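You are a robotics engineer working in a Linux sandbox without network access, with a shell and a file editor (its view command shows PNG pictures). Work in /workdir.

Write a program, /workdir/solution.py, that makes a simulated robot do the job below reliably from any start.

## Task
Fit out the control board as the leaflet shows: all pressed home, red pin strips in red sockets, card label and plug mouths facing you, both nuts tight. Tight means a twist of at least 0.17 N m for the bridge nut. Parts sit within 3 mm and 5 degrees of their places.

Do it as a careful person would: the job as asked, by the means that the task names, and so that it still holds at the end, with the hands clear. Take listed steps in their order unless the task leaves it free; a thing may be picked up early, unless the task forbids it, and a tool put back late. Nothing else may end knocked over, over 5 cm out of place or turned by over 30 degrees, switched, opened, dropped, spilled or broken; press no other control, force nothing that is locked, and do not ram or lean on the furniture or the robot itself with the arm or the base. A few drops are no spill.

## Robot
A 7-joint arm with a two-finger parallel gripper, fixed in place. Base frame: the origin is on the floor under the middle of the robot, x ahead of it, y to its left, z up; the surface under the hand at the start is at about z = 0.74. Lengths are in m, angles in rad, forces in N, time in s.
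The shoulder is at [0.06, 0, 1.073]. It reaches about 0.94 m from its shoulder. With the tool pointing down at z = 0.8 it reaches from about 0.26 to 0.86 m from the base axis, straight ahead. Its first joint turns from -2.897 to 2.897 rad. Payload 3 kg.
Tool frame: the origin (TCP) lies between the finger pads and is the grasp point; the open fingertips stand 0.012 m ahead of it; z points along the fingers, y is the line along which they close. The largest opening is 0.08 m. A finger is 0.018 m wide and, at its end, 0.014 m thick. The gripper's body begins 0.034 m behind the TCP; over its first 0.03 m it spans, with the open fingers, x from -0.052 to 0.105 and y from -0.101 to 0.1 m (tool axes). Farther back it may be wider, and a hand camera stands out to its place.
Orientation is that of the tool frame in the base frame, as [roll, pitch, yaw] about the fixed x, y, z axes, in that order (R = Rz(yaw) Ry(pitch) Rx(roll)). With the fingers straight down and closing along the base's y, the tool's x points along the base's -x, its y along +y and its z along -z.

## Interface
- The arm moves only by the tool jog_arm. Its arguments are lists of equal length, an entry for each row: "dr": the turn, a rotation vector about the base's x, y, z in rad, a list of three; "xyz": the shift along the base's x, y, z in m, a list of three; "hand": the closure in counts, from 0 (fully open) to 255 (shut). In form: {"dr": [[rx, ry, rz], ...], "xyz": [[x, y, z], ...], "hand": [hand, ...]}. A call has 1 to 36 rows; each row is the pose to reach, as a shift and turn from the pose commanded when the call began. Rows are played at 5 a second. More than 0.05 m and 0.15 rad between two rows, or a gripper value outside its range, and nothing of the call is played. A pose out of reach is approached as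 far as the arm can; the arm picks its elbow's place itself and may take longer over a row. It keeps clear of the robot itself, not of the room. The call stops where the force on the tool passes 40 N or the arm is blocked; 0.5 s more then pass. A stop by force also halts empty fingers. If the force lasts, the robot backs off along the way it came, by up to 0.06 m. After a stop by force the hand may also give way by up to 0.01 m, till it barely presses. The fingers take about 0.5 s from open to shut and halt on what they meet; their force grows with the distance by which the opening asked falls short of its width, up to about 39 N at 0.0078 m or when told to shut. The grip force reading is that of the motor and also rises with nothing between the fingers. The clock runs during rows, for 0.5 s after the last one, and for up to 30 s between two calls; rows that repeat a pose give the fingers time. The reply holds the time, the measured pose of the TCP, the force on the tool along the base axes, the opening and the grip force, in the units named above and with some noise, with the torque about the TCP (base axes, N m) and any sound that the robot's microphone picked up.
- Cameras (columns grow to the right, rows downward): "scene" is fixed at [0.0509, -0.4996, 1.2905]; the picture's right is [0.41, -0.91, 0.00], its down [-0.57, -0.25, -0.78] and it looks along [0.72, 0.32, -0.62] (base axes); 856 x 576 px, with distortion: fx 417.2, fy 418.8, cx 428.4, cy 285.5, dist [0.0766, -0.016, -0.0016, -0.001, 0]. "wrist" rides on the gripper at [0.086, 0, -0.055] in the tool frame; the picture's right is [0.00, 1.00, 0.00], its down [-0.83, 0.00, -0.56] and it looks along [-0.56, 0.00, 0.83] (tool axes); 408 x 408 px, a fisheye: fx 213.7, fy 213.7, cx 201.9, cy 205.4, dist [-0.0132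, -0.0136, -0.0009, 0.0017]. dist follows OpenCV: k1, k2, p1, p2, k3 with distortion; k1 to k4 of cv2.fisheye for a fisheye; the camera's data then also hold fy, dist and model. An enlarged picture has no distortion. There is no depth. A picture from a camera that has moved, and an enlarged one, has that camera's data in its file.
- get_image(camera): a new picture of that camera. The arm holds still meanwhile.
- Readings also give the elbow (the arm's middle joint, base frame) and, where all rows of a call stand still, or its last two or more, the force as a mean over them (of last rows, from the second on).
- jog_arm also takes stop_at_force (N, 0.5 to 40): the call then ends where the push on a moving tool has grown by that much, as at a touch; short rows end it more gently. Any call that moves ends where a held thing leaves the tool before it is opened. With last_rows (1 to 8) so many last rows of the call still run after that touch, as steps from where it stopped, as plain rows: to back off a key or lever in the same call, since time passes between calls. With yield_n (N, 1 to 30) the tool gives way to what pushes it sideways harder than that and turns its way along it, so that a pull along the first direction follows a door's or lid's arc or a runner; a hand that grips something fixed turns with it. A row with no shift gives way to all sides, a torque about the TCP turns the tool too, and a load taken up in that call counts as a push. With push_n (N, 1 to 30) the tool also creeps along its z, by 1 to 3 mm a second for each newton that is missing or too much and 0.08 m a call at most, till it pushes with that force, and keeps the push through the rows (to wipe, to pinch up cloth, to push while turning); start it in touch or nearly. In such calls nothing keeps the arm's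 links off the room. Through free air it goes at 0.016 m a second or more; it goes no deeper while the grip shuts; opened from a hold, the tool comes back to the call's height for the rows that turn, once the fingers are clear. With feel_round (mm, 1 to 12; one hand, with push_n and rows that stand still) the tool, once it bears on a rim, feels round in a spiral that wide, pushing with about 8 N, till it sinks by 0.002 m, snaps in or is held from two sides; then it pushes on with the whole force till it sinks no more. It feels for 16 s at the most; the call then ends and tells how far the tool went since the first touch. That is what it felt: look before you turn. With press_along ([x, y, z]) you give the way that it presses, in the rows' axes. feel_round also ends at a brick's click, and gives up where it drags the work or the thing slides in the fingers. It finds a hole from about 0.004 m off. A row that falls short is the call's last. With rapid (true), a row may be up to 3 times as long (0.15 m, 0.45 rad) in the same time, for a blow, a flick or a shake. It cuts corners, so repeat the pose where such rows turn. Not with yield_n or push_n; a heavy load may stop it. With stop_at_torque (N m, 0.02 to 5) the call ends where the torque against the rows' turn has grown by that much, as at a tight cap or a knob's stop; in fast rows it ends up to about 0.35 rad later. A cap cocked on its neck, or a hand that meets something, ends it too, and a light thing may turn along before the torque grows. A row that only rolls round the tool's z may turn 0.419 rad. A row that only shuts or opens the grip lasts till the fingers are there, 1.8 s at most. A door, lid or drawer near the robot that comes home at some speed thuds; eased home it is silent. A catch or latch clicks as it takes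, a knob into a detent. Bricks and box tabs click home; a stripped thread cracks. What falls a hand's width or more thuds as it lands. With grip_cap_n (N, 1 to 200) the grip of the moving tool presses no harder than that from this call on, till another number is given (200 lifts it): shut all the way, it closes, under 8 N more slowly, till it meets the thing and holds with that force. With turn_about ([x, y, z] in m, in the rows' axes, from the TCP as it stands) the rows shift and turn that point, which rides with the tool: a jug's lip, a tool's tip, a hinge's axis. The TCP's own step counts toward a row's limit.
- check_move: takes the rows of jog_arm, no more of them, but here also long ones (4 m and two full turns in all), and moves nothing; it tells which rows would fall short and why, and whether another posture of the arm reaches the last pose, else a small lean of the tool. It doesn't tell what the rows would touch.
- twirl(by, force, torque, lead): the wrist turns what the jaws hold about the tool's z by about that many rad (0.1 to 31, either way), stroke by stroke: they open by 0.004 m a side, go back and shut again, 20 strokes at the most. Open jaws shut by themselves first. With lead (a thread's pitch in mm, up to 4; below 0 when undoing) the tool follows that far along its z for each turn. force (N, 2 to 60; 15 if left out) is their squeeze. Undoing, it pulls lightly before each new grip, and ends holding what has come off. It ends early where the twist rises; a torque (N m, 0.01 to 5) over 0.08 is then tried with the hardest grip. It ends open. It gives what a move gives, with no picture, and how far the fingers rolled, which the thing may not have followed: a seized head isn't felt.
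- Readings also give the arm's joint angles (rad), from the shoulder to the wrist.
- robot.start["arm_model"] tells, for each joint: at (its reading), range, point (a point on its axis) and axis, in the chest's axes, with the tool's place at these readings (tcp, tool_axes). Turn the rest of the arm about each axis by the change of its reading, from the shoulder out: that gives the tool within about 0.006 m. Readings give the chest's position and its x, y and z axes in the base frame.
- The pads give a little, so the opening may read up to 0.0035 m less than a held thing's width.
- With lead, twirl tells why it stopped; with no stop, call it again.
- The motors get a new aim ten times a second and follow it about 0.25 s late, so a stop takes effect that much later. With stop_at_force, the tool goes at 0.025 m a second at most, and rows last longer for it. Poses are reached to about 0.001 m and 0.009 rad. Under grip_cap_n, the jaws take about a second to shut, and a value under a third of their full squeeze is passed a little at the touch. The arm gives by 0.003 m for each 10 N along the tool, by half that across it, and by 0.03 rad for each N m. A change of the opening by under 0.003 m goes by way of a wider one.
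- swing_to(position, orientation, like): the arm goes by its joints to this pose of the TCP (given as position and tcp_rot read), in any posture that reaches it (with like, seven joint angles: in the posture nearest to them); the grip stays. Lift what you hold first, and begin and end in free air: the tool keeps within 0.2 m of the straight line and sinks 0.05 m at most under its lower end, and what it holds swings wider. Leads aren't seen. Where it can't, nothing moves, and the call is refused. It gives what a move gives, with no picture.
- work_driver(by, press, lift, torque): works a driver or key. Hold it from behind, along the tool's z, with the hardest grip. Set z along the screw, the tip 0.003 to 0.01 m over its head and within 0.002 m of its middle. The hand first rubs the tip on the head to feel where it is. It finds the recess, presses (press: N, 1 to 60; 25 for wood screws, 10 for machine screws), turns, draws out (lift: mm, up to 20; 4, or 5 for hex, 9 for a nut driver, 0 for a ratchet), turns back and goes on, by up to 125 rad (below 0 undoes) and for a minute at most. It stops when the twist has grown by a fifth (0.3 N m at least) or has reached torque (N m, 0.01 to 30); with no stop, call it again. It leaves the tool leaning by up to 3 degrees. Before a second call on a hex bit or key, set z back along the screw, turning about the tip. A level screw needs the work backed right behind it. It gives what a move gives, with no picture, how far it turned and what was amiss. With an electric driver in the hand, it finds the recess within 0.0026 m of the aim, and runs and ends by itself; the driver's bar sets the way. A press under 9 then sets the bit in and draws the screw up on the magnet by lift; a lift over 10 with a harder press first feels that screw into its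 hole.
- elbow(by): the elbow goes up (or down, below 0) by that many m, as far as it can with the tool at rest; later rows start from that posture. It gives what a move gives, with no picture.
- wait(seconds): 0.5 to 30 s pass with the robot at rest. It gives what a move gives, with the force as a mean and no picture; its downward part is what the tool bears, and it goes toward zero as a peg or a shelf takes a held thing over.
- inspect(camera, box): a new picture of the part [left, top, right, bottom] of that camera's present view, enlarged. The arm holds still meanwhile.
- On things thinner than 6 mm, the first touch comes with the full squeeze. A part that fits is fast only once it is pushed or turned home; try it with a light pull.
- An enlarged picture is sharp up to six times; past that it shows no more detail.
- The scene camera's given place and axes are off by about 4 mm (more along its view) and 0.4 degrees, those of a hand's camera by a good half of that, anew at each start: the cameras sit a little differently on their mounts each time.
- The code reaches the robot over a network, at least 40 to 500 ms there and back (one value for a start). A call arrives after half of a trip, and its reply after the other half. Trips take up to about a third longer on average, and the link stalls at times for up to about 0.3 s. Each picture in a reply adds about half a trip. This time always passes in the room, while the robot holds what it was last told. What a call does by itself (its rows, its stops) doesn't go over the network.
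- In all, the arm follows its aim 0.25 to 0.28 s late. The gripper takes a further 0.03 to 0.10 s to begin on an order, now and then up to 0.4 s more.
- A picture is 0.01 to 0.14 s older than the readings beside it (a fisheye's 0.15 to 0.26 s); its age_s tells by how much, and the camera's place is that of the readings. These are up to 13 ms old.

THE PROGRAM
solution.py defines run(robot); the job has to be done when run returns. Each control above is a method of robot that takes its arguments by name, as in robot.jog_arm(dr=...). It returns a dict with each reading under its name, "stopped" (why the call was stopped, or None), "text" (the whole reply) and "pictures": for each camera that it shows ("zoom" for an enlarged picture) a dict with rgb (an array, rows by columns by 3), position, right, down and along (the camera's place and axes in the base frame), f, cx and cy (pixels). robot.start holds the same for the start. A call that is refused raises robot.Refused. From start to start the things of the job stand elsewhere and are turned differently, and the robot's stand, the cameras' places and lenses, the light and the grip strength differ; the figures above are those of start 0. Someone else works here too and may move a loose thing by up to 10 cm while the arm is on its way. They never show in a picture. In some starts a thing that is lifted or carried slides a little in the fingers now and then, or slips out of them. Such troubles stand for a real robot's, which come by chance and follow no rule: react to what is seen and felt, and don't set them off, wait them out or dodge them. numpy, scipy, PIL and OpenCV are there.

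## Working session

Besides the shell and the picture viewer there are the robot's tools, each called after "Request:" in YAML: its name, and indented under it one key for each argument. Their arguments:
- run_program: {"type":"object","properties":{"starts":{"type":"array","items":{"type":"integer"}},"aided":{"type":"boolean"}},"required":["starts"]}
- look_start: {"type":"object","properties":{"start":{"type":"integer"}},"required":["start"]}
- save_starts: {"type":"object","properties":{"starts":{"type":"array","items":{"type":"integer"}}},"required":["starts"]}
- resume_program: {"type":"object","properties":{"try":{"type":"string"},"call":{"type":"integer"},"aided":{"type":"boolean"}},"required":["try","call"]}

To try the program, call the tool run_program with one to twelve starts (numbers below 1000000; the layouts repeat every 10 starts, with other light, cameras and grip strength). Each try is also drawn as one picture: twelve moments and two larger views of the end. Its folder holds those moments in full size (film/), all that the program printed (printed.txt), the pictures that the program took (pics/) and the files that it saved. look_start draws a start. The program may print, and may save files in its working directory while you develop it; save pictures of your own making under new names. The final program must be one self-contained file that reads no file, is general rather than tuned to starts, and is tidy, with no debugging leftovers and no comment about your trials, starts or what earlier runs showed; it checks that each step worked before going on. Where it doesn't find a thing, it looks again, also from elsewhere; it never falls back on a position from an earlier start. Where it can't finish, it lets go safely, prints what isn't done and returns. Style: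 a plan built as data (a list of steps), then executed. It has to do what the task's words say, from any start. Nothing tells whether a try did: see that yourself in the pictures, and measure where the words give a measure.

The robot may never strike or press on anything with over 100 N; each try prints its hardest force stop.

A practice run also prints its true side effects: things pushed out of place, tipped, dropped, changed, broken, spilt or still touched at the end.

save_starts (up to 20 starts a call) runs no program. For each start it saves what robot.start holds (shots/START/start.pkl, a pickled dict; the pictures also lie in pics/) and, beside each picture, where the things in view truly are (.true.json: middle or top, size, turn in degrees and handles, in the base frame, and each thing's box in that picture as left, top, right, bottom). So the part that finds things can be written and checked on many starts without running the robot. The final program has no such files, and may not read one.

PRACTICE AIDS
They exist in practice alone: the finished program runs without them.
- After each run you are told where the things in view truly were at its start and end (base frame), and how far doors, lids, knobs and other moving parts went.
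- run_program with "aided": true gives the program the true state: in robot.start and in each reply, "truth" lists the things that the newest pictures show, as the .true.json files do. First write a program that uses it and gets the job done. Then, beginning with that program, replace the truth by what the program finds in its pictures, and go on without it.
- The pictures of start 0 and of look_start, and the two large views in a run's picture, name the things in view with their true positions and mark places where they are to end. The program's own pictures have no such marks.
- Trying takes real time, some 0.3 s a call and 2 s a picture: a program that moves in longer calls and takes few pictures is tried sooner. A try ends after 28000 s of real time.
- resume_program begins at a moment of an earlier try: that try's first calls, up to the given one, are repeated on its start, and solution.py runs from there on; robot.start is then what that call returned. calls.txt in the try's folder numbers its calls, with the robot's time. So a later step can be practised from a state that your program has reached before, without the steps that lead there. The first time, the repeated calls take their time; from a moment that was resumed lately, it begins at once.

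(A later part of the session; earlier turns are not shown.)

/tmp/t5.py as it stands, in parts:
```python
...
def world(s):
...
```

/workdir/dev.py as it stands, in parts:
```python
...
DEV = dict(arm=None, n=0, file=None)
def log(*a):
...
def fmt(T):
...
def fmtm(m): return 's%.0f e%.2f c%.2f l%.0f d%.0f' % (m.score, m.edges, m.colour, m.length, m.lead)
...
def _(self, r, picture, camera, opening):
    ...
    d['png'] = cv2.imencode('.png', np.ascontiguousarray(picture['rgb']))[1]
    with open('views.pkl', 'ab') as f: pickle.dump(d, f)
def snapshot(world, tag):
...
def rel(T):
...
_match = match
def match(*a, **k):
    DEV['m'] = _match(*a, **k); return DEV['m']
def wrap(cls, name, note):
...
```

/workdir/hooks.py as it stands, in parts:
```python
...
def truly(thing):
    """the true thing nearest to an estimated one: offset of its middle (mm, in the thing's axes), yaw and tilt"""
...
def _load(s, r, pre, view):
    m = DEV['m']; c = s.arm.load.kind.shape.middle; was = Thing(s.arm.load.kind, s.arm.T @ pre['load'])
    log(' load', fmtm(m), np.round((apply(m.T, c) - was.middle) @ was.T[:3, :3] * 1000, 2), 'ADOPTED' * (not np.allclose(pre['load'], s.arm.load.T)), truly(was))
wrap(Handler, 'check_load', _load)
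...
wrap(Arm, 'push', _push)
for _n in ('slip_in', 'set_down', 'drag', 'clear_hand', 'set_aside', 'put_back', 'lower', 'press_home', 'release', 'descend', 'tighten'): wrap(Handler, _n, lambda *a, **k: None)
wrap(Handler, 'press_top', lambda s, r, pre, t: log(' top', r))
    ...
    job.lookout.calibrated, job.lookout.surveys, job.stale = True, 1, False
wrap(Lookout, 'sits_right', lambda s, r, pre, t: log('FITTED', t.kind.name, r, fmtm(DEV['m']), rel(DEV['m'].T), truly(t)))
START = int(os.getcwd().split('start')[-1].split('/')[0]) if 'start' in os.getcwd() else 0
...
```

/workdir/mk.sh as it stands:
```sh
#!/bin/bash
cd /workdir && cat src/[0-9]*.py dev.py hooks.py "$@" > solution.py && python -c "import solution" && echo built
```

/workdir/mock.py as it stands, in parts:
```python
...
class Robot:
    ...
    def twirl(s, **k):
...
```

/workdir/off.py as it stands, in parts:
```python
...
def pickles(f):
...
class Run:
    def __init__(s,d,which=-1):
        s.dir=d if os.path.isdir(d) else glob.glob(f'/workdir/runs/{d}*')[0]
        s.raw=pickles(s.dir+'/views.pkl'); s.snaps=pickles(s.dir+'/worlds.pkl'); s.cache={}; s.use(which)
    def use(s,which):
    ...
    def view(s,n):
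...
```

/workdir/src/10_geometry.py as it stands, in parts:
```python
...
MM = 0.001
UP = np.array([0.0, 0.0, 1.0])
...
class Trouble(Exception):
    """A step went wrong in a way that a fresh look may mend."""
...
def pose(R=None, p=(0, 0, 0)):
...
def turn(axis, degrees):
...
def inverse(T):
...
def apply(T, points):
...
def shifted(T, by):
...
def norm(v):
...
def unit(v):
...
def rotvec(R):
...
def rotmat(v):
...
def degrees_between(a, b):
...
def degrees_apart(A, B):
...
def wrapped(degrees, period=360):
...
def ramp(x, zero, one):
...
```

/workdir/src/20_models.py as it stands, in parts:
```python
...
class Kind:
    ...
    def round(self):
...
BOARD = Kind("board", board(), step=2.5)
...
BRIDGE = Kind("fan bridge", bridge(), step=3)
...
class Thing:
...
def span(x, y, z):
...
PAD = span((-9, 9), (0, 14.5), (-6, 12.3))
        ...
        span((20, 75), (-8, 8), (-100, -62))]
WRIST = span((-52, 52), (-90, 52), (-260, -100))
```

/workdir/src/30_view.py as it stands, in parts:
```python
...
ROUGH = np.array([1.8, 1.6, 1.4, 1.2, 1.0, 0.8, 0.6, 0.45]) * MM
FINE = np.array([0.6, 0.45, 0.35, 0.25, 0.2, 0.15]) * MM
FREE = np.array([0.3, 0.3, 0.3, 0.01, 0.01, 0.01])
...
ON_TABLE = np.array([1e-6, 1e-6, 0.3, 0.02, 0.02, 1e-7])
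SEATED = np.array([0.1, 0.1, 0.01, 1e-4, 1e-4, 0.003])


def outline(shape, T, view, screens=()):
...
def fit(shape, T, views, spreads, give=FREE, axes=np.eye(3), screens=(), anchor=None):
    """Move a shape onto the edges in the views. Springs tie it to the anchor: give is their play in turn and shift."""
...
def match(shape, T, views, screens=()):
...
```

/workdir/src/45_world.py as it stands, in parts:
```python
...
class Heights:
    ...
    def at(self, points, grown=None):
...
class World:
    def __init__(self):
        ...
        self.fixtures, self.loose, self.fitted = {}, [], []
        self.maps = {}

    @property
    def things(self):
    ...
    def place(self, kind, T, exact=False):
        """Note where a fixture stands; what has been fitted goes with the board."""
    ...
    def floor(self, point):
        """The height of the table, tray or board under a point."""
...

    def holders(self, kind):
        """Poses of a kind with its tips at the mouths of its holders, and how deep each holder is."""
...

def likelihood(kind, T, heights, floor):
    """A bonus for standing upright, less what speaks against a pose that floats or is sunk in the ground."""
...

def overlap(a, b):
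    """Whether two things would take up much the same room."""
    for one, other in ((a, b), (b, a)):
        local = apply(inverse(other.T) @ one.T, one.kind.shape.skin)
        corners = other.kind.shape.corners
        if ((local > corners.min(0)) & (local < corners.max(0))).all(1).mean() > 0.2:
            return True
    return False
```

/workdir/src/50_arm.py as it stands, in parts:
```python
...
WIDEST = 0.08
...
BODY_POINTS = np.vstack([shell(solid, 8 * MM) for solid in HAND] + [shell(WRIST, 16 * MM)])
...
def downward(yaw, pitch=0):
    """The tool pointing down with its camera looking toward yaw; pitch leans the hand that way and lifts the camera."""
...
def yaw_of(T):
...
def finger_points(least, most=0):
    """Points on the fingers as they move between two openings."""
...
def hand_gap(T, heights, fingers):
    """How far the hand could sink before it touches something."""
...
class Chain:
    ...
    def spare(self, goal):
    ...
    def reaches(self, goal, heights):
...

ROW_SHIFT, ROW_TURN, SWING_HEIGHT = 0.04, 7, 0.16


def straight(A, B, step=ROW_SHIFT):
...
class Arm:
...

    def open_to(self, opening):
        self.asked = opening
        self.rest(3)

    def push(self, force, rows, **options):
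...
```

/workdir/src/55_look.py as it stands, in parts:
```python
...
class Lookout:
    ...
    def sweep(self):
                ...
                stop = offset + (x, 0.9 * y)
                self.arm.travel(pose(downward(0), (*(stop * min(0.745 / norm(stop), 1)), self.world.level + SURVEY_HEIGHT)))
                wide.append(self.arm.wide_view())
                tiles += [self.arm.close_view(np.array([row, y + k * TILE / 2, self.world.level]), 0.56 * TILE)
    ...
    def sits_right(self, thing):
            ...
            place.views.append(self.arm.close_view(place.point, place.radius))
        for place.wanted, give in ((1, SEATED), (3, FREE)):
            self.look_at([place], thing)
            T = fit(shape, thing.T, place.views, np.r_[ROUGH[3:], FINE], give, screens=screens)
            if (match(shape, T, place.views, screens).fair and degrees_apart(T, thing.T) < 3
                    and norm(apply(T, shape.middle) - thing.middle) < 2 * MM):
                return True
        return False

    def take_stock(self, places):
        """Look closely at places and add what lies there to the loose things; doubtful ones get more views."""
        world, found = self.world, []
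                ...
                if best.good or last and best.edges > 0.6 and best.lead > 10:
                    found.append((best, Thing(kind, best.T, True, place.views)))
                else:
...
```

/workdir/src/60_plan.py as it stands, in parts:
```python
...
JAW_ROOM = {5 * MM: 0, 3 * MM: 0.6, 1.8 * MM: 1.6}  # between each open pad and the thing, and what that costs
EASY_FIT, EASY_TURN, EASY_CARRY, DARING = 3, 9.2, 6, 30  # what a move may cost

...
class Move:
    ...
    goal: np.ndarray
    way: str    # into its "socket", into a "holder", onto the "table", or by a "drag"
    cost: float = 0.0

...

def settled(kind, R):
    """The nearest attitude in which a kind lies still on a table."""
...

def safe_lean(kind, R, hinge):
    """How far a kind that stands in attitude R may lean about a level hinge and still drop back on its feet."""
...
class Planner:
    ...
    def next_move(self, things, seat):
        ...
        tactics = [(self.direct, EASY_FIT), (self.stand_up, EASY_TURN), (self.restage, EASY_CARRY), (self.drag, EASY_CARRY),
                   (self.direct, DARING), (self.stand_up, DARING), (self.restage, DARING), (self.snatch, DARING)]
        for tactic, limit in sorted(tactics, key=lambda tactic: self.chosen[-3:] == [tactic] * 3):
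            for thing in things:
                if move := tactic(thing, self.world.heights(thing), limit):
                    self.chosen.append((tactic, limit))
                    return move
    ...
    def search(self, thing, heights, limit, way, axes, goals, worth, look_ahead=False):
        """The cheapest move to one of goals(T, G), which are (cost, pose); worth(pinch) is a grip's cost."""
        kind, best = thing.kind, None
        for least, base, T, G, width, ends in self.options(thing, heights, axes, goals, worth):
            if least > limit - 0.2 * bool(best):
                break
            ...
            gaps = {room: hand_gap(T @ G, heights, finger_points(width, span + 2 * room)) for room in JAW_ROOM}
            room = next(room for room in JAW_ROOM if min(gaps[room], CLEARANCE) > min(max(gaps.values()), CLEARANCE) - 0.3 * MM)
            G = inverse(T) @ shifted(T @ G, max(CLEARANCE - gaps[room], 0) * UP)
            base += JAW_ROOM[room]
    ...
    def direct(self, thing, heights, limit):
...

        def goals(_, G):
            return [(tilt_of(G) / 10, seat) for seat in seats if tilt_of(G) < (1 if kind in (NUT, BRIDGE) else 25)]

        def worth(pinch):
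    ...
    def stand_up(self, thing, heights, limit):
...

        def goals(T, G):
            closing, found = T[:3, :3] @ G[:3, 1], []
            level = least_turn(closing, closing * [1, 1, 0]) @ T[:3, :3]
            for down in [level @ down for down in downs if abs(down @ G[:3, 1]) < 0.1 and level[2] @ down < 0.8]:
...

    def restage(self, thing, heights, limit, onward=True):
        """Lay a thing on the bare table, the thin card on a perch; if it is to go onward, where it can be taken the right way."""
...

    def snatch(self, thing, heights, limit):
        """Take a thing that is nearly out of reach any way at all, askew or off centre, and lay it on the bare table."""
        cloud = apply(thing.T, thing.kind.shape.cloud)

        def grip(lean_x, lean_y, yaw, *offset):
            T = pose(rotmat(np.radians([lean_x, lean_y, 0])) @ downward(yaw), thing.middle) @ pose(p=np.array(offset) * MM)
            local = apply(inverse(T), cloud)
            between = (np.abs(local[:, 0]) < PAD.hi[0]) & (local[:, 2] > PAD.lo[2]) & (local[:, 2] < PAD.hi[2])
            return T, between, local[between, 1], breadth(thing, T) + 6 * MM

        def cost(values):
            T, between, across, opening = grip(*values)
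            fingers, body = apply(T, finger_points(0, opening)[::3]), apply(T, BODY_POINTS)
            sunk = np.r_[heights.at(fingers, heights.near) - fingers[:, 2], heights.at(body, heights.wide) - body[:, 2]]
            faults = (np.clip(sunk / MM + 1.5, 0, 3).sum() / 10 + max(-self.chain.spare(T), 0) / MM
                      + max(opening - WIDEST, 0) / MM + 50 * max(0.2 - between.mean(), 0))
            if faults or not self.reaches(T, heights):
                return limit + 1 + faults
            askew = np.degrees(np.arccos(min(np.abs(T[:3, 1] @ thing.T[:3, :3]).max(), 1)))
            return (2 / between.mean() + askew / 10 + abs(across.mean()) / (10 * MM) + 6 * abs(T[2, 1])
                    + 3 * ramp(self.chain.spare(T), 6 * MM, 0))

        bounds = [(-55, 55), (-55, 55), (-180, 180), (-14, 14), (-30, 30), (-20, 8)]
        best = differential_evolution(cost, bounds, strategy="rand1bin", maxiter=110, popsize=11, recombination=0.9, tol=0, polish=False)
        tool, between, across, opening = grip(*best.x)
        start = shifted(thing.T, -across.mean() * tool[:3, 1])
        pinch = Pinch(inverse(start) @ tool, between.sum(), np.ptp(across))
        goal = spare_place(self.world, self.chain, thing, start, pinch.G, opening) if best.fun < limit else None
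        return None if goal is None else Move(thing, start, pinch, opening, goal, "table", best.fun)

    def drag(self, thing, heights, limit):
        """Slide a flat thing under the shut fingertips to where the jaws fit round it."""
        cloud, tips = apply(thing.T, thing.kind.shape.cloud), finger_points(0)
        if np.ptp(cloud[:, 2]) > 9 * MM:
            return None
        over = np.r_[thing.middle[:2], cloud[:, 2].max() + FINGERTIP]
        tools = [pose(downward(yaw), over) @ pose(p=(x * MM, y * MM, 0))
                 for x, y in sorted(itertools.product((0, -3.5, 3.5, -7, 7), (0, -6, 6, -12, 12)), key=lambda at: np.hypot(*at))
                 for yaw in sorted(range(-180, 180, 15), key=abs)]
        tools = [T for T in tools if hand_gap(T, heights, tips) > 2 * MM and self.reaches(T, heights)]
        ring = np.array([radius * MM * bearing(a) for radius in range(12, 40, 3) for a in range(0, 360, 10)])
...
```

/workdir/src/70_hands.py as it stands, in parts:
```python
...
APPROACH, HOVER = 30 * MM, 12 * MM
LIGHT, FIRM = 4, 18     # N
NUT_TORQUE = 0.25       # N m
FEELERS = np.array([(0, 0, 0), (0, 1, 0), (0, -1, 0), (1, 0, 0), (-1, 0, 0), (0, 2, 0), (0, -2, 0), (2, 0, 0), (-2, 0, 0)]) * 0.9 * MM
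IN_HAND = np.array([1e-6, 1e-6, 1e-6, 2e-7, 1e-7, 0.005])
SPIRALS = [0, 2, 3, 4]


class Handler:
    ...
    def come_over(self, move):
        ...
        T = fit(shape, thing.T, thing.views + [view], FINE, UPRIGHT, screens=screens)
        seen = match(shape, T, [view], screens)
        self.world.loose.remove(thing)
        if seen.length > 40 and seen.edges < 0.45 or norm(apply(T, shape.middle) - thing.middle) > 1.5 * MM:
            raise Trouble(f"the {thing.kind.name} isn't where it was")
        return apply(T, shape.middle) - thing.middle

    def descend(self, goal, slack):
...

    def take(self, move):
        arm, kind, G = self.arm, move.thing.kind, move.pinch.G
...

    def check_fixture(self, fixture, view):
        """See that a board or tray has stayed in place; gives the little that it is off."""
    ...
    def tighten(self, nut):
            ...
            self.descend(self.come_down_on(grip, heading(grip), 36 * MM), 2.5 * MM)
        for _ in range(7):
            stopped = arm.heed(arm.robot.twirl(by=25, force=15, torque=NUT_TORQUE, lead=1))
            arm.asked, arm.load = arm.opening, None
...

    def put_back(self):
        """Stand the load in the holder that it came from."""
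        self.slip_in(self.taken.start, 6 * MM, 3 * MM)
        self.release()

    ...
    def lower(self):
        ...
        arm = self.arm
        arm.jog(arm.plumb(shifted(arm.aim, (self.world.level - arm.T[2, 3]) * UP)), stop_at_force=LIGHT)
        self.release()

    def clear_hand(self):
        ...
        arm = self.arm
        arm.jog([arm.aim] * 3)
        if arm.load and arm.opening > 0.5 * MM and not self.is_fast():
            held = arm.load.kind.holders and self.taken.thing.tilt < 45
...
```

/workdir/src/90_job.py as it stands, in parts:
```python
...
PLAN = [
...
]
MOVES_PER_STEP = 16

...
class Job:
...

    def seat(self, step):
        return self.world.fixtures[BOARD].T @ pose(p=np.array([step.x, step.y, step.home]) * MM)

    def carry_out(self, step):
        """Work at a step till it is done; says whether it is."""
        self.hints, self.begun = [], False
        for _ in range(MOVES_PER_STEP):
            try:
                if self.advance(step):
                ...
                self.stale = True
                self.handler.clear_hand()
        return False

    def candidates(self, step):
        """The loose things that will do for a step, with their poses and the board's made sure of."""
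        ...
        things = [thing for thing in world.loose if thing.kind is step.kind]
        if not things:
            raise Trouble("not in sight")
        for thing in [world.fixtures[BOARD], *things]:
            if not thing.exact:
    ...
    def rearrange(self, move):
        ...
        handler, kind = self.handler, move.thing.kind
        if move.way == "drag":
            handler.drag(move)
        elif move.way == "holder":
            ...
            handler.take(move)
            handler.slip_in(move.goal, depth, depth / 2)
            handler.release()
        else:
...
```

```bash
cd /workdir
cat > /tmp/ed1.py <<'E'
import sys; sys.path.insert(0,'/tmp')
from sub import *
# ---- world
between('src/45_world.py','def overlap(a, b):',None,'''def overlap(a, b):
    """Whether two things would take up much the same room."""
    for one, other in ((a, b), (b, a)):
        inner = 0.6 * one.kind.shape.skin + 0.4 * one.kind.shape.middle
        local, (lo, hi) = apply(inverse(other.T) @ one.T, inner)[:, None], other.kind.shape.core
        if ((local > lo) & (local < hi)).all(2).any(1).mean() > 0.15:
            return True
    return False
''')
sub('src/45_world.py','''        self.maps = {}

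''','''        self.snags = []     # points where something was found caught in its tray
        self.maps = {}

''')
sub('src/45_world.py','''    def holders(self, kind):''','''    def rested(self, kind, T):
        """A pose made to lie truly flat, if it nearly does so on an even floor."""
        middle, heights = apply(T, kind.shape.middle), self.heights(*self.loose)
        flat = resting(kind, settled(kind, T), np.r_[middle[:2], self.floor(middle)])
        alone = heights.gap(apply(flat, kind.shape.cloud), heights.near) > -0.5 * MM
        near = norm(apply(flat, kind.shape.middle) - middle) < 2 * MM and degrees_apart(flat, T) < (20 if alone else 5)
        return flat if near else T

    def caught(self, thing):
        return any(norm((thing.middle - snag)[:2]) < 25 * MM for snag in self.snags)

    def holders(self, kind):''')
s=open('/workdir/src/60_plan.py').read(); i=s.index('def settled('); j=s.index('def safe_lean(')
moved=s[i:j]; open('/workdir/src/60_plan.py','w').write(s[:i]+s[j:])
sub('src/45_world.py','def likelihood(',moved+'def likelihood(')
# ---- look
sub('src/55_look.py','''found.append((best, Thing(kind, best.T, True, place.views)))''','''found.append((best, Thing(kind, world.rested(kind, best.T), True, place.views)))''')
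sub('src/55_look.py','''                self.arm.travel(pose(downward(0), (*(stop * min(0.745 / norm(stop), 1)), self.world.level + SURVEY_HEIGHT)))
''','''                stops = [pose(downward(0), (*(stop * min(0.745 / norm(stop), 1) * (1, share)), self.world.level + SURVEY_HEIGHT))
                         for share in (1, 0.9, 0.8, 0.7, 0.6)]
                self.arm.travel(next(filter(self.roomy, stops), stops[-1]))
''')
between('src/55_look.py','''        for place.wanted, give in ((1, SEATED), (3, FREE)):''','''    def take_stock(''','''        for place.wanted, give in ((1, SEATED), (3, FREE)):
            self.look_at([place], thing)
            loose, tight = (match(shape, fit(shape, thing.T, place.views, np.r_[ROUGH[3:], FINE], play, screens=screens),
                                  place.views, screens) for play in (give, SQUARE))
            best = tight if tight.edges > 0.8 and tight.score > 0.95 * loose.score else loose
            if best.fair and degrees_apart(best.T, thing.T) < 3 and norm(apply(best.T, shape.middle) - thing.middle) < 2 * MM:
                return True
        return False

''')
sub('src/30_view.py','''SEATED = np.array([0.1, 0.1, 0.01, 1e-4, 1e-4, 0.003])
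''','''SEATED = np.array([0.1, 0.1, 0.01, 1e-4, 1e-4, 0.003])
SQUARE = np.array([1e-3, 1e-3, 1e-3, 1e-4, 1e-4, 1e-4])
''')
# ---- arm
sub('src/50_arm.py','''ROW_SHIFT, ROW_TURN, SWING_HEIGHT = 0.04, 7, 0.16
''','''ROW_SHIFT, ROW_TURN, SWING_HEIGHT = 0.04, 7, 0.16
SOFT_SQUEEZE, FULL_SQUEEZE = 6, 200     # N
''')
sub('src/50_arm.py','''    def open_to(self, opening):
        self.asked = opening
        self.rest(3)
''','''    def open_to(self, opening, squeeze=FULL_SQUEEZE):
        self.asked = opening
        self.rest(3 if squeeze == FULL_SQUEEZE else 15, grip_cap_n=squeeze)

    def stand_off(self, ground, most=np.inf):
        """Aim anew till the tool rests above the height at which the fingers touch, as they jolt if they scrape."""
        for attempt in range(8):
            low = self.T[2, 3] < ground + 0.3 * MM
            if not low and self.T[2, 3] < most + attempt * 0.25 * MM:
                return
            self.rise(0.9 * MM if low else -0.9 * MM)
''')
# ---- planner
sub('src/60_plan.py','''    way: str    # into its "socket", into a "holder", onto the "table", or by a "drag"
''','''    way: str    # into its "socket", into a "holder", onto the "table", or by a "drag" or a "rake"
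''')
sub('src/60_plan.py','''            for thing in things:
                if move := tactic(thing, self.world.heights(thing), limit):''','''            for thing in things:
                fitting = self.world.caught(thing) == (tactic == self.prise)
                if fitting and (move := tactic(thing, self.world.heights(thing), limit)):''')
sub('src/60_plan.py','''                   (self.direct, DARING), (self.stand_up, DARING), (self.restage, DARING), (self.snatch, DARING)]''',
'''                   (self.direct, DARING), (self.stand_up, DARING), (self.restage, DARING), (self.prise, DARING),
                   (self.snatch, DARING)]''')
sub('src/60_plan.py','''        kind, best = thing.kind, None
''','''        kind, best = thing.kind, None
        clearance = CLEARANCE if thing.tilt > 45 else 2 * CLEARANCE
''')
sub('src/60_plan.py','''if min(gaps[room], CLEARANCE) > min(max(gaps.values()), CLEARANCE) - 0.3 * MM)
            G = inverse(T) @ shifted(T @ G, max(CLEARANCE - gaps[room], 0) * UP)''','''if min(gaps[room], clearance) > min(max(gaps.values()), clearance) - 0.3 * MM)
            G = inverse(T) @ shifted(T @ G, max(clearance - gaps[room], 0) * UP)''')
sub('src/60_plan.py','''    def restage(self, thing, heights, limit, onward=True):''','''    def restage(self, thing, heights, limit, onward=True, suits=lambda tool: True):''')
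sub('src/60_plan.py','''        def goals(_, G):
            return [(k / 2 + abs(wrapped(yaw_of(stage @ G))) / 200, stage) for k, stage in stages]
''','''        def goals(T, G):
            return [(k / 2 + abs(wrapped(yaw_of(stage @ G))) / 200, stage) for k, stage in stages] if suits(T @ G) else []
''')
sub('src/60_plan.py','''    def snatch(self''','''    def prise(self, thing, heights, limit):
        """Restage a thing that is caught in a tray, with the hand leaning till its heel can hold that tray down."""
        def suits(tool):
            heel = apply(tool, HEEL)
            return (tool[2, 0] > np.sin(np.radians(49)) and self.world.floor(heel) > self.world.level
                    and heights.at(heel, heights.wide) < self.world.level + 16 * MM and self.reaches(levered(tool, 1), heights))

        return self.restage(thing, heights, limit, False, suits)

    def snatch(self''')
sub('src/60_plan.py','''def safe_lean(''','''def levered(tool, share):
    """A leaning tool, leant further by a share of the stroke that prises a thing out."""
    return tool @ pose(turn("y", share * 16))


def safe_lean(''')
sub('src/20_models.py','''WRIST = span(''','''HEEL = np.array([-53, 0, -47]) * MM
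WRIST = span(''')
between('src/60_plan.py','''    def snatch(self''','''    def drag(self''','''    def snatch(self, thing, heights, limit):
        """Take a thing that is nearly out of reach any way at all and lay it on the bare table, or else rake it nearer."""
        cloud, outward = apply(thing.T, thing.kind.shape.cloud), unit((thing.middle - self.chain.points[0]) * [1, 1, 0])

        def grip(lean_x, lean_y, yaw, *offset):
            T = pose(rotmat(np.radians([lean_x, lean_y, 0])) @ downward(yaw), thing.middle) @ pose(p=np.array(offset) * MM)
            local = apply(inverse(T), cloud)
            between = (np.abs(local[:, 0]) < PAD.hi[0]) & (local[:, 2] > PAD.lo[2]) & (local[:, 2] < PAD.hi[2])
            return T, between, local[between, 1], breadth(thing, T) + 6 * MM

        def cost(values):
            T, between, across, opening = grip(*values)
            fingers, body = apply(T, finger_points(0, opening)[::3]), apply(T, BODY_POINTS)
            sunk = np.r_[heights.at(fingers, heights.near) - fingers[:, 2], heights.at(body, heights.wide) - body[:, 2]]
            beyond = -values[4] * MM * T[:3, 1] @ outward > 6 * MM
            faults = (np.clip(sunk / MM + 1.5, 0, 3).sum() / 10 + max(-self.chain.spare(T), 0) / MM
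                      + max(opening - WIDEST, 0) / MM + 50 * max((0.2 if beyond else SAFE_COVER) - between.mean(), 0))
            if faults or not self.reaches(T, heights):
                return limit + 1 + faults
            askew = np.degrees(np.arccos(min(np.abs(T[:3, 1] @ thing.T[:3, :3]).max(), 1)))
            return (2 / between.mean() + askew / 10 + abs(across.mean()) / (10 * MM) + 6 * abs(T[2, 1])
                    + 3 * ramp(self.chain.spare(T), 6 * MM, 0))

        bounds = [(-55, 55), (-55, 55), (-180, 180), (-14, 14), (-30, 30), (-20, 8)]
        best = differential_evolution(cost, bounds, strategy="rand1bin", maxiter=110, popsize=11, recombination=0.9, tol=0, polish=False)
        if best.fun > limit:
            return None
        tool, between, across, opening = grip(*best.x)
        if between.mean() < SAFE_COVER:
            return self.rake(thing, heights, tool, opening, -np.sign(across.mean()) * unit(tool[:3, 1] * [1, 1, 0]))
        start = shifted(thing.T, -across.mean() * tool[:3, 1])
        pinch = Pinch(inverse(start) @ tool, between.sum(), np.ptp(across))
        goal = spare_place(self.world, self.chain, thing, start, pinch.G, opening)
        return None if goal is None else Move(thing, start, pinch, opening, goal, "table", max(best.fun, EASY_CARRY))

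    def rake(self, thing, heights, tool, opening, inward):
        """Draw a thing along with the inside of one open finger, veering toward the fingertip so that it stays on the pad."""
        cloud, fingers, tipward = apply(thing.T, thing.kind.shape.cloud), finger_points(opening), unit(tool[:3, 2] * [1, 1, 0])
        for length, veer in itertools.product((33, 24, 15), (0.2, 0.1, 0, -0.2, -0.4)):
            way = np.outer(np.arange(3, length + 1, 3) * MM, unit(inward + veer * tipward))
            if (all(hand_gap(shifted(tool, shift), heights, fingers) > 0 for shift in way)
                    and heights.gap(cloud + way[:, None], heights.near).min() > -MM):
                return Move(thing, thing.T, Pinch(inverse(thing.T) @ tool), opening, shifted(thing.T, way[-1]), "rake")
        return None

''')
sub('src/60_plan.py','''EASY_FIT, EASY_TURN''','''SAFE_COVER = 0.42   # the share of a thing that has to be between the pads lest an askew squeeze flip it away
EASY_FIT, EASY_TURN''')
# ---- hands
sub('src/70_hands.py','''IN_HAND = np.array([1e-6, 1e-6, 1e-6, 2e-7, 1e-7, 0.005])
''','''IN_HAND = np.array([1e-6, 1e-6, 1e-6, 2e-7, 1e-7, 0.005])
SLIDES = np.arange(0, 13, 3) * MM
''')
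sub('src/70_hands.py','''        seen = match(shape, T, [view], screens)
        self.world.loose.remove(thing)
        if seen.length > 40 and seen.edges < 0.45 or norm(apply(T, shape.middle) - thing.middle) > 1.5 * MM:
            raise Trouble(f"the {thing.kind.name} isn't where it was")
        return apply(T, shape.middle) - thing.middle
''','''        seen, off = match(shape, T, [view], screens), (apply(T, shape.middle) - thing.middle) * [1, 1, 0]
        self.world.loose.remove(thing)
        if seen.length > 40 and seen.edges < 0.45 or norm(off) > 1.5 * MM:
            raise Trouble(f"the {thing.kind.name} isn't where it was")
        return off
''')
between('src/70_hands.py','''    def take(self, move):''','''    def check_fixture(''','''    def lower_round(self, move, tool, empty):
        """Bring the open fingers down round a thing, close to the ground if need be but never onto it."""
        arm = self.arm
        gap = hand_gap(move.start @ move.pinch.G, self.world.heights(), finger_points(move.pinch.width, move.opening))
        self.descend(tool, 2.5 * MM)
        ground = arm.T[2, 3] if -arm.force[2] < empty - 0.8 else tool[2, 3] - max(gap, CLEARANCE / 2)
        if tool[2, 3] - ground < 2.5 * MM:
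            arm.stand_off(ground, max(tool[2, 3], ground + CLEARANCE) + 0.7 * MM)

    def grip(self, move, tool, squeeze):
        """Shut the jaws; the thing is taken to have the same pose to the tool as planned, but for the tool's miss."""
        arm = self.arm
        arm.open_to(0, squeeze)
        try:
            self.check_grip()
        except Trouble:
            arm.open_to(move.opening)
            raise
        off = inverse(arm.T) @ tool
        off = pose(turn("y", np.degrees(rotvec(off[:3, :3])[1])), off[:3, 3] * [1, 0, 1])
        arm.load = Thing(move.thing.kind, off @ inverse(move.pinch.G))

    def comes_alone(self, empty):
        """Lift the load; if its tray comes along, put both back."""
        arm, start = self.arm, self.arm.aim
        for height in (HOVER, APPROACH):
            above = shifted(start, height * UP)
            arm.play(arm.plumb(above, 3 * MM) + [above] * 2)
            if arm.load.kind is not BRIDGE and -arm.force[2] > empty + 1 and self.weight(8) > empty + 1:
                arm.jog(arm.plumb(start), stop_at_force=LIGHT)
                return False
        return True

    def take(self, move):
        """Take a thing up. One that is caught in its tray is prised out, the hand's heel holding the tray down."""
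        arm, caught = self.arm, self.world.caught(move.thing)
        tool, self.taken = shifted(move.start, self.come_over(move)) @ move.pinch.G, move
        empty, ticklish = self.weight(), move.way == "table" and move.cost >= EASY_CARRY and not caught
        for _ in range(5 if caught else 1):
            self.lower_round(move, tool, empty)
            self.grip(move, tool, SOFT_SQUEEZE if ticklish else FULL_SQUEEZE)
            if caught:
                stroke = [levered(arm.aim, share) for share in np.linspace(0, 1, 17)[1:]]
                arm.play(stroke + stroke[-1:] * 3, push_n=5, press_along=[0, 0, -1])
            if self.comes_alone(empty):
                return self.check_grip()
            arm.open_to(move.opening)
            arm.load = None
            arm.play(straight(arm.aim, shifted(tool, HOVER * UP), 3 * MM))
        self.world.snags.append(move.thing.middle)
        raise Trouble("it is caught in its tray")

    def slide(self, move):
        """Move a thing along the ground: drag it under the shut fingertips, or rake it with an open finger."""
        arm, way = self.arm, (move.goal - move.start)[:3, 3]
        tool = shifted(move.start, self.come_over(move)) @ move.pinch.G
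        if move.way == "drag":
            self.descend(shifted(tool, MM * UP), 2.5 * MM)
            arm.push(LIGHT, 8)
            arm.play(straight(arm.aim, shifted(arm.aim, way), 2.5 * MM), push_n=LIGHT)
            arm.push(1, 6)
        else:
            self.lower_round(move, tool, self.weight())
            arm.play(straight(arm.aim, shifted(arm.aim, way), 2 * MM), stop_at_force=LIGHT)
            arm.play(straight(arm.aim, shifted(arm.aim, -3 * MM * unit(way))) * 2)
        arm.rise(APPROACH)

    def release(self):
        self.arm.open_to(self.taken.pinch.width + 2 * RELEASE)
        self.arm.load = None
        self.arm.rise(APPROACH)

    def leave(self):
        """Let go of a load that rests on something, with the fingers clear of the ground."""
        arm, width = self.arm, self.taken.pinch.width
        if hand_gap(arm.T, self.world.heights(), finger_points(width, width + 2 * RELEASE)) < 1.2 * MM:
            arm.stand_off(arm.T[2, 3])
        self.release()

    def set_down(self, goal):
        arm = self.arm
        arm.travel(shifted(self.tool_for(goal), APPROACH * UP))
        self.check_grip()
        self.descend(shifted(self.tool_for(goal), 1.5 * MM * UP), 15 * MM)
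        arm.push(2, 8)
        self.leave()

    def check_load(self, view):
        """Follow a thing that has slid down in the fingers; a view from nearly straight above can't tell that."""
        arm, load = self.arm, self.carried()
        if degrees_between(load.middle - view.eye, -UP) < 30:
            return
        shape, closing = load.kind.shape, arm.T[:3, 1]
        axes = np.c_[np.cross(closing, UP), closing, UP]
        fits = (fit(shape, shifted(load.T, -slide * UP), [view], np.r_[ROUGH, FINE], IN_HAND, axes) for slide in SLIDES)
        planned, *others = (match(shape, T, [view]) for T in fits)
        best = max(planned, *others, key=lambda seen: seen.score + (0.3 * abs(seen.score) + 15) * (seen is planned))
        if best.edges < 0.45:
            raise Trouble(f"the {load.kind.name} doesn't sit right in the fingers")
        if best.T[2, 3] < load.T[2, 3] - 1.5 * MM:
            arm.load.T = inverse(arm.T) @ best.T

''')
sub('src/70_hands.py','''        self.slip_in(self.taken.start, 6 * MM, 3 * MM)
        self.release()''','''        self.slip_in(self.taken.start, 6 * MM, 3 * MM)
        self.leave()''')
sub('src/70_hands.py','''(self.world.level - arm.T[2, 3]) * UP)), stop_at_force=LIGHT)
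        self.release()''','''(self.world.level - arm.T[2, 3]) * UP)), stop_at_force=LIGHT)
        self.leave()''')
sub('src/70_hands.py','''            arm.jog([arm.aim] * 3)
        arm.jog(arm.plumb(shifted(arm.aim, APPROACH * UP), 4 * MM))''','''            arm.jog([arm.aim] * 3)
        arm.jog(arm.plumb(shifted(arm.aim, APPROACH * UP), 4 * MM), grip_cap_n=FULL_SQUEEZE)''')
between('src/70_hands.py','''        for _ in range(7):
            stopped = arm.heed(arm.robot.twirl''','''    def put_back(''','''        stud = arm.T[:2, 3]
        for _ in range(6):
            stopped = arm.heed(arm.robot.twirl(by=25, force=NUT_SQUEEZE, torque=NUT_TORQUE, lead=1))
            arm.asked, arm.load = arm.opening, None
            if "torque asked" in str(stopped):
                return arm.rise(APPROACH)
            if arm.opening < 25 * MM or norm((arm.T[:3, 3] - grip)[:2]) > 8 * MM:
                break
            self.descend(pose(downward(yaw_of(arm.T)), (*stud, grip[2])), 2.5 * MM)
        raise Trouble("it doesn't come tight")

''')
sub('src/70_hands.py','''LIGHT, FIRM = 4, 18     # N
NUT_TORQUE = 0.25       # N m''','''LIGHT, FIRM, NUT_SQUEEZE = 4, 18, 30    # N
NUT_TORQUE = 0.25                       # N m''')
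# ---- job
sub('src/90_job.py','''        if move.way == "drag":
            handler.drag(move)''','''        if move.way in ("drag", "rake"):
            handler.slide(move)''')
sub('src/90_job.py','''            handler.slip_in(move.goal, depth, depth / 2)
            handler.release()''','''            handler.slip_in(move.goal, depth, depth / 2)
            handler.leave()''')
sub('src/90_job.py','''        self.hints, self.begun = [], False
        for _ in range(MOVES_PER_STEP):
''','''        self.hints, self.begun, self.searches = [], False, 0
        for _ in range(MOVES_PER_STEP):
''')
sub('src/90_job.py','''                self.handler.clear_hand()
        return False''','''                self.handler.clear_hand()
            if self.searches > SEARCHES_PER_STEP:
                break
        return False''')
sub('src/90_job.py','''        if not things:
            raise''','''        if not things:
            self.searches += 1
            raise''')
sub('src/90_job.py','''MOVES_PER_STEP = 16''','''MOVES_PER_STEP, SEARCHES_PER_STEP = 20, 4''')
sub('src/90_job.py','''
    def seat(self, step):''','''        self.searches = 0       # how often it has been looked for in vain

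    def seat(self, step):''')
sub('hooks.py',"""('slip_in', 'set_down', 'drag',""","""('slip_in', 'set_down', 'slide', 'leave', 'lower_round', 'grip',""")
sub('hooks.py',"""    m = DEV['m']; c = s.arm""","""    if degrees_between(s.carried().middle - view.eye, -UP) < 30: return log(' load unseen', truly(s.carried()))
    m = DEV['ms'][-5]; c = s.arm""")
sub('hooks.py',"""'ADOPTED' * (not np.allclose(pre['load'], s.arm.load.T)), truly(was))""","""[round(x.score) for x in DEV['ms'][-5:]], ('ADOPTED %.1f' % ((s.carried().T - was.T)[2, 3] * 1000)) * (not np.allclose(pre['load'], s.arm.load.T)), truly(was))
wrap(Arm, 'stand_off', lambda s, r, pre, ground, *a: log('  off %.1f -> %.1f' % ((pre['T'][2, 3] - ground) * 1000, (s.T[2, 3] - ground) * 1000), np.round(s.force, 1)))
wrap(Handler, 'comes_alone', lambda s, r, pre, e: r or log(' CAUGHT'))""")
sub('dev.py',"""    DEV['m'] = _match(*a, **k); return DEV['m']""","""    DEV['m'] = _match(*a, **k); DEV['ms'] = DEV.get('ms', [])[-8:] + [DEV['m']]; return DEV['m']""")
sub('hooks.py',"""log('FITTED', t.kind.name, r, fmtm(DEV['m']), rel(DEV['m'].T), truly(t))""","""log('FITTED', t.kind.name, r, fmtm(DEV['ms'][-2]), rel(DEV['ms'][-2].T), 'tight', fmtm(DEV['m']), truly(t))""")
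sub('dev.py',"""    with open('views.pkl', 'ab') as f: pickle.dump(d, f)""","""    with open('views.pkl' if DEV['n'] <= 150 else 'views%d.pkl' % ((DEV['n'] - 1) // 150), 'ab') as f: pickle.dump(d, f)""")
sub('off.py',"""s.raw=pickles(s.dir+'/views.pkl');""","""s.raw=sum((pickles(f) for f in sorted(glob.glob(s.dir+'/views*.pkl'),key=lambda f:(len(f),f))),[]);""")
E
python /tmp/ed1.py && ./mk.sh t_a.py && python /tmp/undef.py; cat > /tmp/g4.py <<'E'
exec(open('/workdir/off.py').read())
T=pose(downward(0,52)); print(np.degrees(np.arcsin(levered(T,1)[2,0])))
r=Run('020_start3'); W=r.world; P=Planner(W,r.chain)
t=min(W.loose,key=lambda t:norm(t.middle[:2]-[.737,.301])); W.snags.append(t.middle)
st=PLAN[0]; S=W.fixtures[BOARD].T@pose(p=np.array([st.x,st.y,st.home])*MM)
P.next_move([t],S)
for name in ['030_start2%d'%k for k in (0,1,4,5,6,7,8,9)]+['020_start2','020_start3']:
    r=Run(name); W=r.world
    out=[]
    for t in W.loose:
        if t.kind is BRIDGE: continue
        F=W.rested(t.kind,t.T); d=degrees_apart(F,t.T); dz=(apply(F,t.kind.shape.middle)-t.middle)[2]*1000
        if F is t.T or d>4 or abs(dz)>1: out.append('%s %s %s'%(t.kind.name,fmt(t.T),'KEPT' if F is t.T else '%.0f° %.1f'%(d,dz)))
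    print(name,*[o for o in out if 'memory' not in o or 'KEPT' not in o],sep='\n   ')
    for a,b in itertools.combinations(W.loose,2):
        if overlap(a,b): print('OVERLAP',a.kind.name,b.kind.name)
    print('   self',[round(np.mean([overlap(t,Thing(t.kind,shifted(t.T,np.random.randn(3)*.0008))) for _ in range(5)]),1) for t in W.loose])
E
python /tmp/g4.py
```

```text
built
68.00000000000001
   0.0   2.0 p0 MOVE table blue driver (737.3 300.5 8.2|1.9 0.1 -131.8) -> [420.  70.] [x y138 p50>y-12 p48 a90 w14.0 o30.3 c4.6]
030_start20
   blue fuse (742.6 -470.3 3.0|-96.4 -1.9 78.6) 9° 0.6
   yellow fuse (715.5 -141.6 2.2|-95.6 1.1 -127.3) 8° 1.2
   self [np.float64(1.0), np.float64(1.0), np.float64(1.0), np.float64(1.0), np.float64(1.0), np.float64(1.0), np.float64(1.0), np.float64(1.0), np.float64(1.0), np.float64(1.0), np.float64(1.0), np.float64(1.0), np.float64(1.0), np.float64(1.0), np.float64(1.0), np.float64(1.0), np.float64(1.0), np.float64(1.0), np.float64(1.0)]
030_start21
   self [np.float64(1.0), np.float64(1.0), np.float64(1.0), np.float64(1.0), np.float64(1.0), np.float64(1.0), np.float64(1.0), np.float64(1.0), np.float64(1.0), np.float64(1.0), np.float64(1.0), np.float64(1.0), np.float64(1.0), np.float64(1.0), np.float64(1.0), np.float64(1.0), np.float64(1.0), np.float64(1.0), np.float64(0.8)]
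030_start24
   self [np.float64(1.0), np.float64(1.0), np.float64(1.0), np.float64(1.0), np.float64(1.0), np.float64(1.0), np.float64(1.0), np.float64(1.0), np.float64(1.0), np.float64(1.0), np.float64(1.0), np.float64(1.0), np.float64(1.0), np.float64(1.0), np.float64(1.0), np.float64(1.0), np.float64(1.0), np.float64(1.0), np.float64(1.0)]
030_start25
   self [np.float64(1.0), np.float64(1.0), np.float64(1.0), np.float64(1.0), np.float64(1.0), np.float64(1.0), np.float64(1.0), np.float64(1.0), np.float64(1.0), np.float64(1.0), np.float64(1.0), np.float64(1.0), np.float64(1.0), np.float64(1.0), np.float64(1.0), np.float64(1.0), np.float64(1.0), np.float64(1.0), np.float64(1.0)]
030_start26
   blue driver (717.1 166.6 5.7|0.2 1.0 -22.0) KEPT
   radio module (512.4 -235.1 5.0|0.0 0.0 104.6) 0° -1.1
   memory card (562.8 -345.0 2.0|-4.2 0.3 -84.3) 4° 2.0
   self [np.float64(1.0), np.float64(1.0), np.float64(1.0), np.float64(1.0), np.float64(1.0), np.float64(1.0), np.float64(1.0), np.float64(1.0), np.float64(1.0), np.float64(1.0), np.float64(1.0), np.float64(1.0), np.float64(1.0), np.float64(1.0), np.float64(1.0), np.float64(1.0), np.float64(1.0), np.float64(1.0), np.float64(0.8)]
030_start27
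   self [np.float64(1.0), np.float64(1.0), np.float64(1.0), np.float64(1.0), np.float64(1.0), np.float64(1.0), np.float64(1.0), np.float64(1.0), np.float64(1.0), np.float64(1.0), np.float64(1.0), np.float64(1.0), np.float64(1.0), np.float64(1.0), np.float64(1.0), np.float64(1.0), np.float64(1.0), np.float64(1.0), np.float64(1.0)]
030_start28
   self [np.float64(1.0), np.float64(1.0), np.float64(1.0), np.float64(1.0), np.float64(1.0), np.float64(1.0), np.float64(1.0), np.float64(1.0), np.float64(1.0), np.float64(1.0), np.float64(1.0), np.float64(1.0), np.float64(1.0), np.float64(1.0), np.float64(1.0), np.float64(1.0), np.float64(1.0), np.float64(1.0), np.float64(1.0)]
030_start29
   blue fuse (527.9 -290.1 13.8|-112.7 0.5 -89.1) KEPT
   memory stick (581.7 -325.0 5.4|-0.0 0.0 -87.7) 0° -1.1
   yellow fuse (703.7 -275.6 7.1|97.6 0.4 -82.2) 10° 0.8
   self [np.float64(1.0), np.float64(1.0), np.float64(1.0), np.float64(1.0), np.float64(1.0), np.float64(1.0), np.float64(1.0), np.float64(1.0), np.float64(1.0), np.float64(1.0), np.float64(1.0), np.float64(1.0), np.float64(1.0), np.float64(1.0), np.float64(1.0), np.float64(1.0), np.float64(1.0), np.float64(1.0), np.float64(1.0)]
020_start2
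   blue driver (735.2 570.7 1.2|0.3 -0.1 19.3) 0° -1.3
   blue driver (633.3 526.5 1.1|0.2 -0.2 41.1) 0° -1.2
   blue driver (753.4 357.8 5.0|-0.3 -0.1 -132.6) 0° -1.1
   gold driver (472.5 295.7 1.4|-0.0 -0.2 103.1) 0° -1.5
   blue driver (735.2 517.2 9.8|97.4 -0.0 179.0) 0° -1.2
   relay (638.4 -379.9 1.5|0.5 0.8 -111.1) 1° -1.6
   self [np.float64(1.0), np.float64(1.0), np.float64(1.0), np.float64(1.0), np.float64(1.0), np.float64(1.0), np.float64(1.0), np.float64(1.0), np.float64(1.0), np.float64(1.0), np.float64(1.0), np.float64(1.0), np.float64(1.0), np.float64(1.0), np.float64(1.0), np.float64(1.0), np.float64(1.0), np.float64(1.0)]
020_start3
   blue driver (737.3 300.5 8.2|1.9 0.1 -131.8) KEPT
   plug (503.4 -305.5 1.4|0.3 -0.1 -26.5) 0° -1.2
   plug (621.6 -249.3 5.5|-0.7 -1.0 32.9) 1° -1.3
   red fuse (614.5 -204.7 7.4|-87.6 -0.3 -110.5) 0° -1.2
   memory stick (580.8 -375.0 5.3|0.2 0.7 -87.7) 1° -1.1
   relay (403.7 -328.3 1.2|1.5 -0.0 -146.9) 2° -1.0
   self [np.float64(1.0), np.float64(1.0), np.float64(1.0), np.float64(1.0), np.float64(1.0), np.float64(1.0), np.float64(1.0), np.float64(1.0), np.float64(1.0), np.float64(1.0), np.float64(1.0), np.float64(1.0), np.float64(1.0), np.float64(1.0), np.float64(1.0), np.float64(1.0), np.float64(1.0), np.float64(1.0), np.float64(1.0)]
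```

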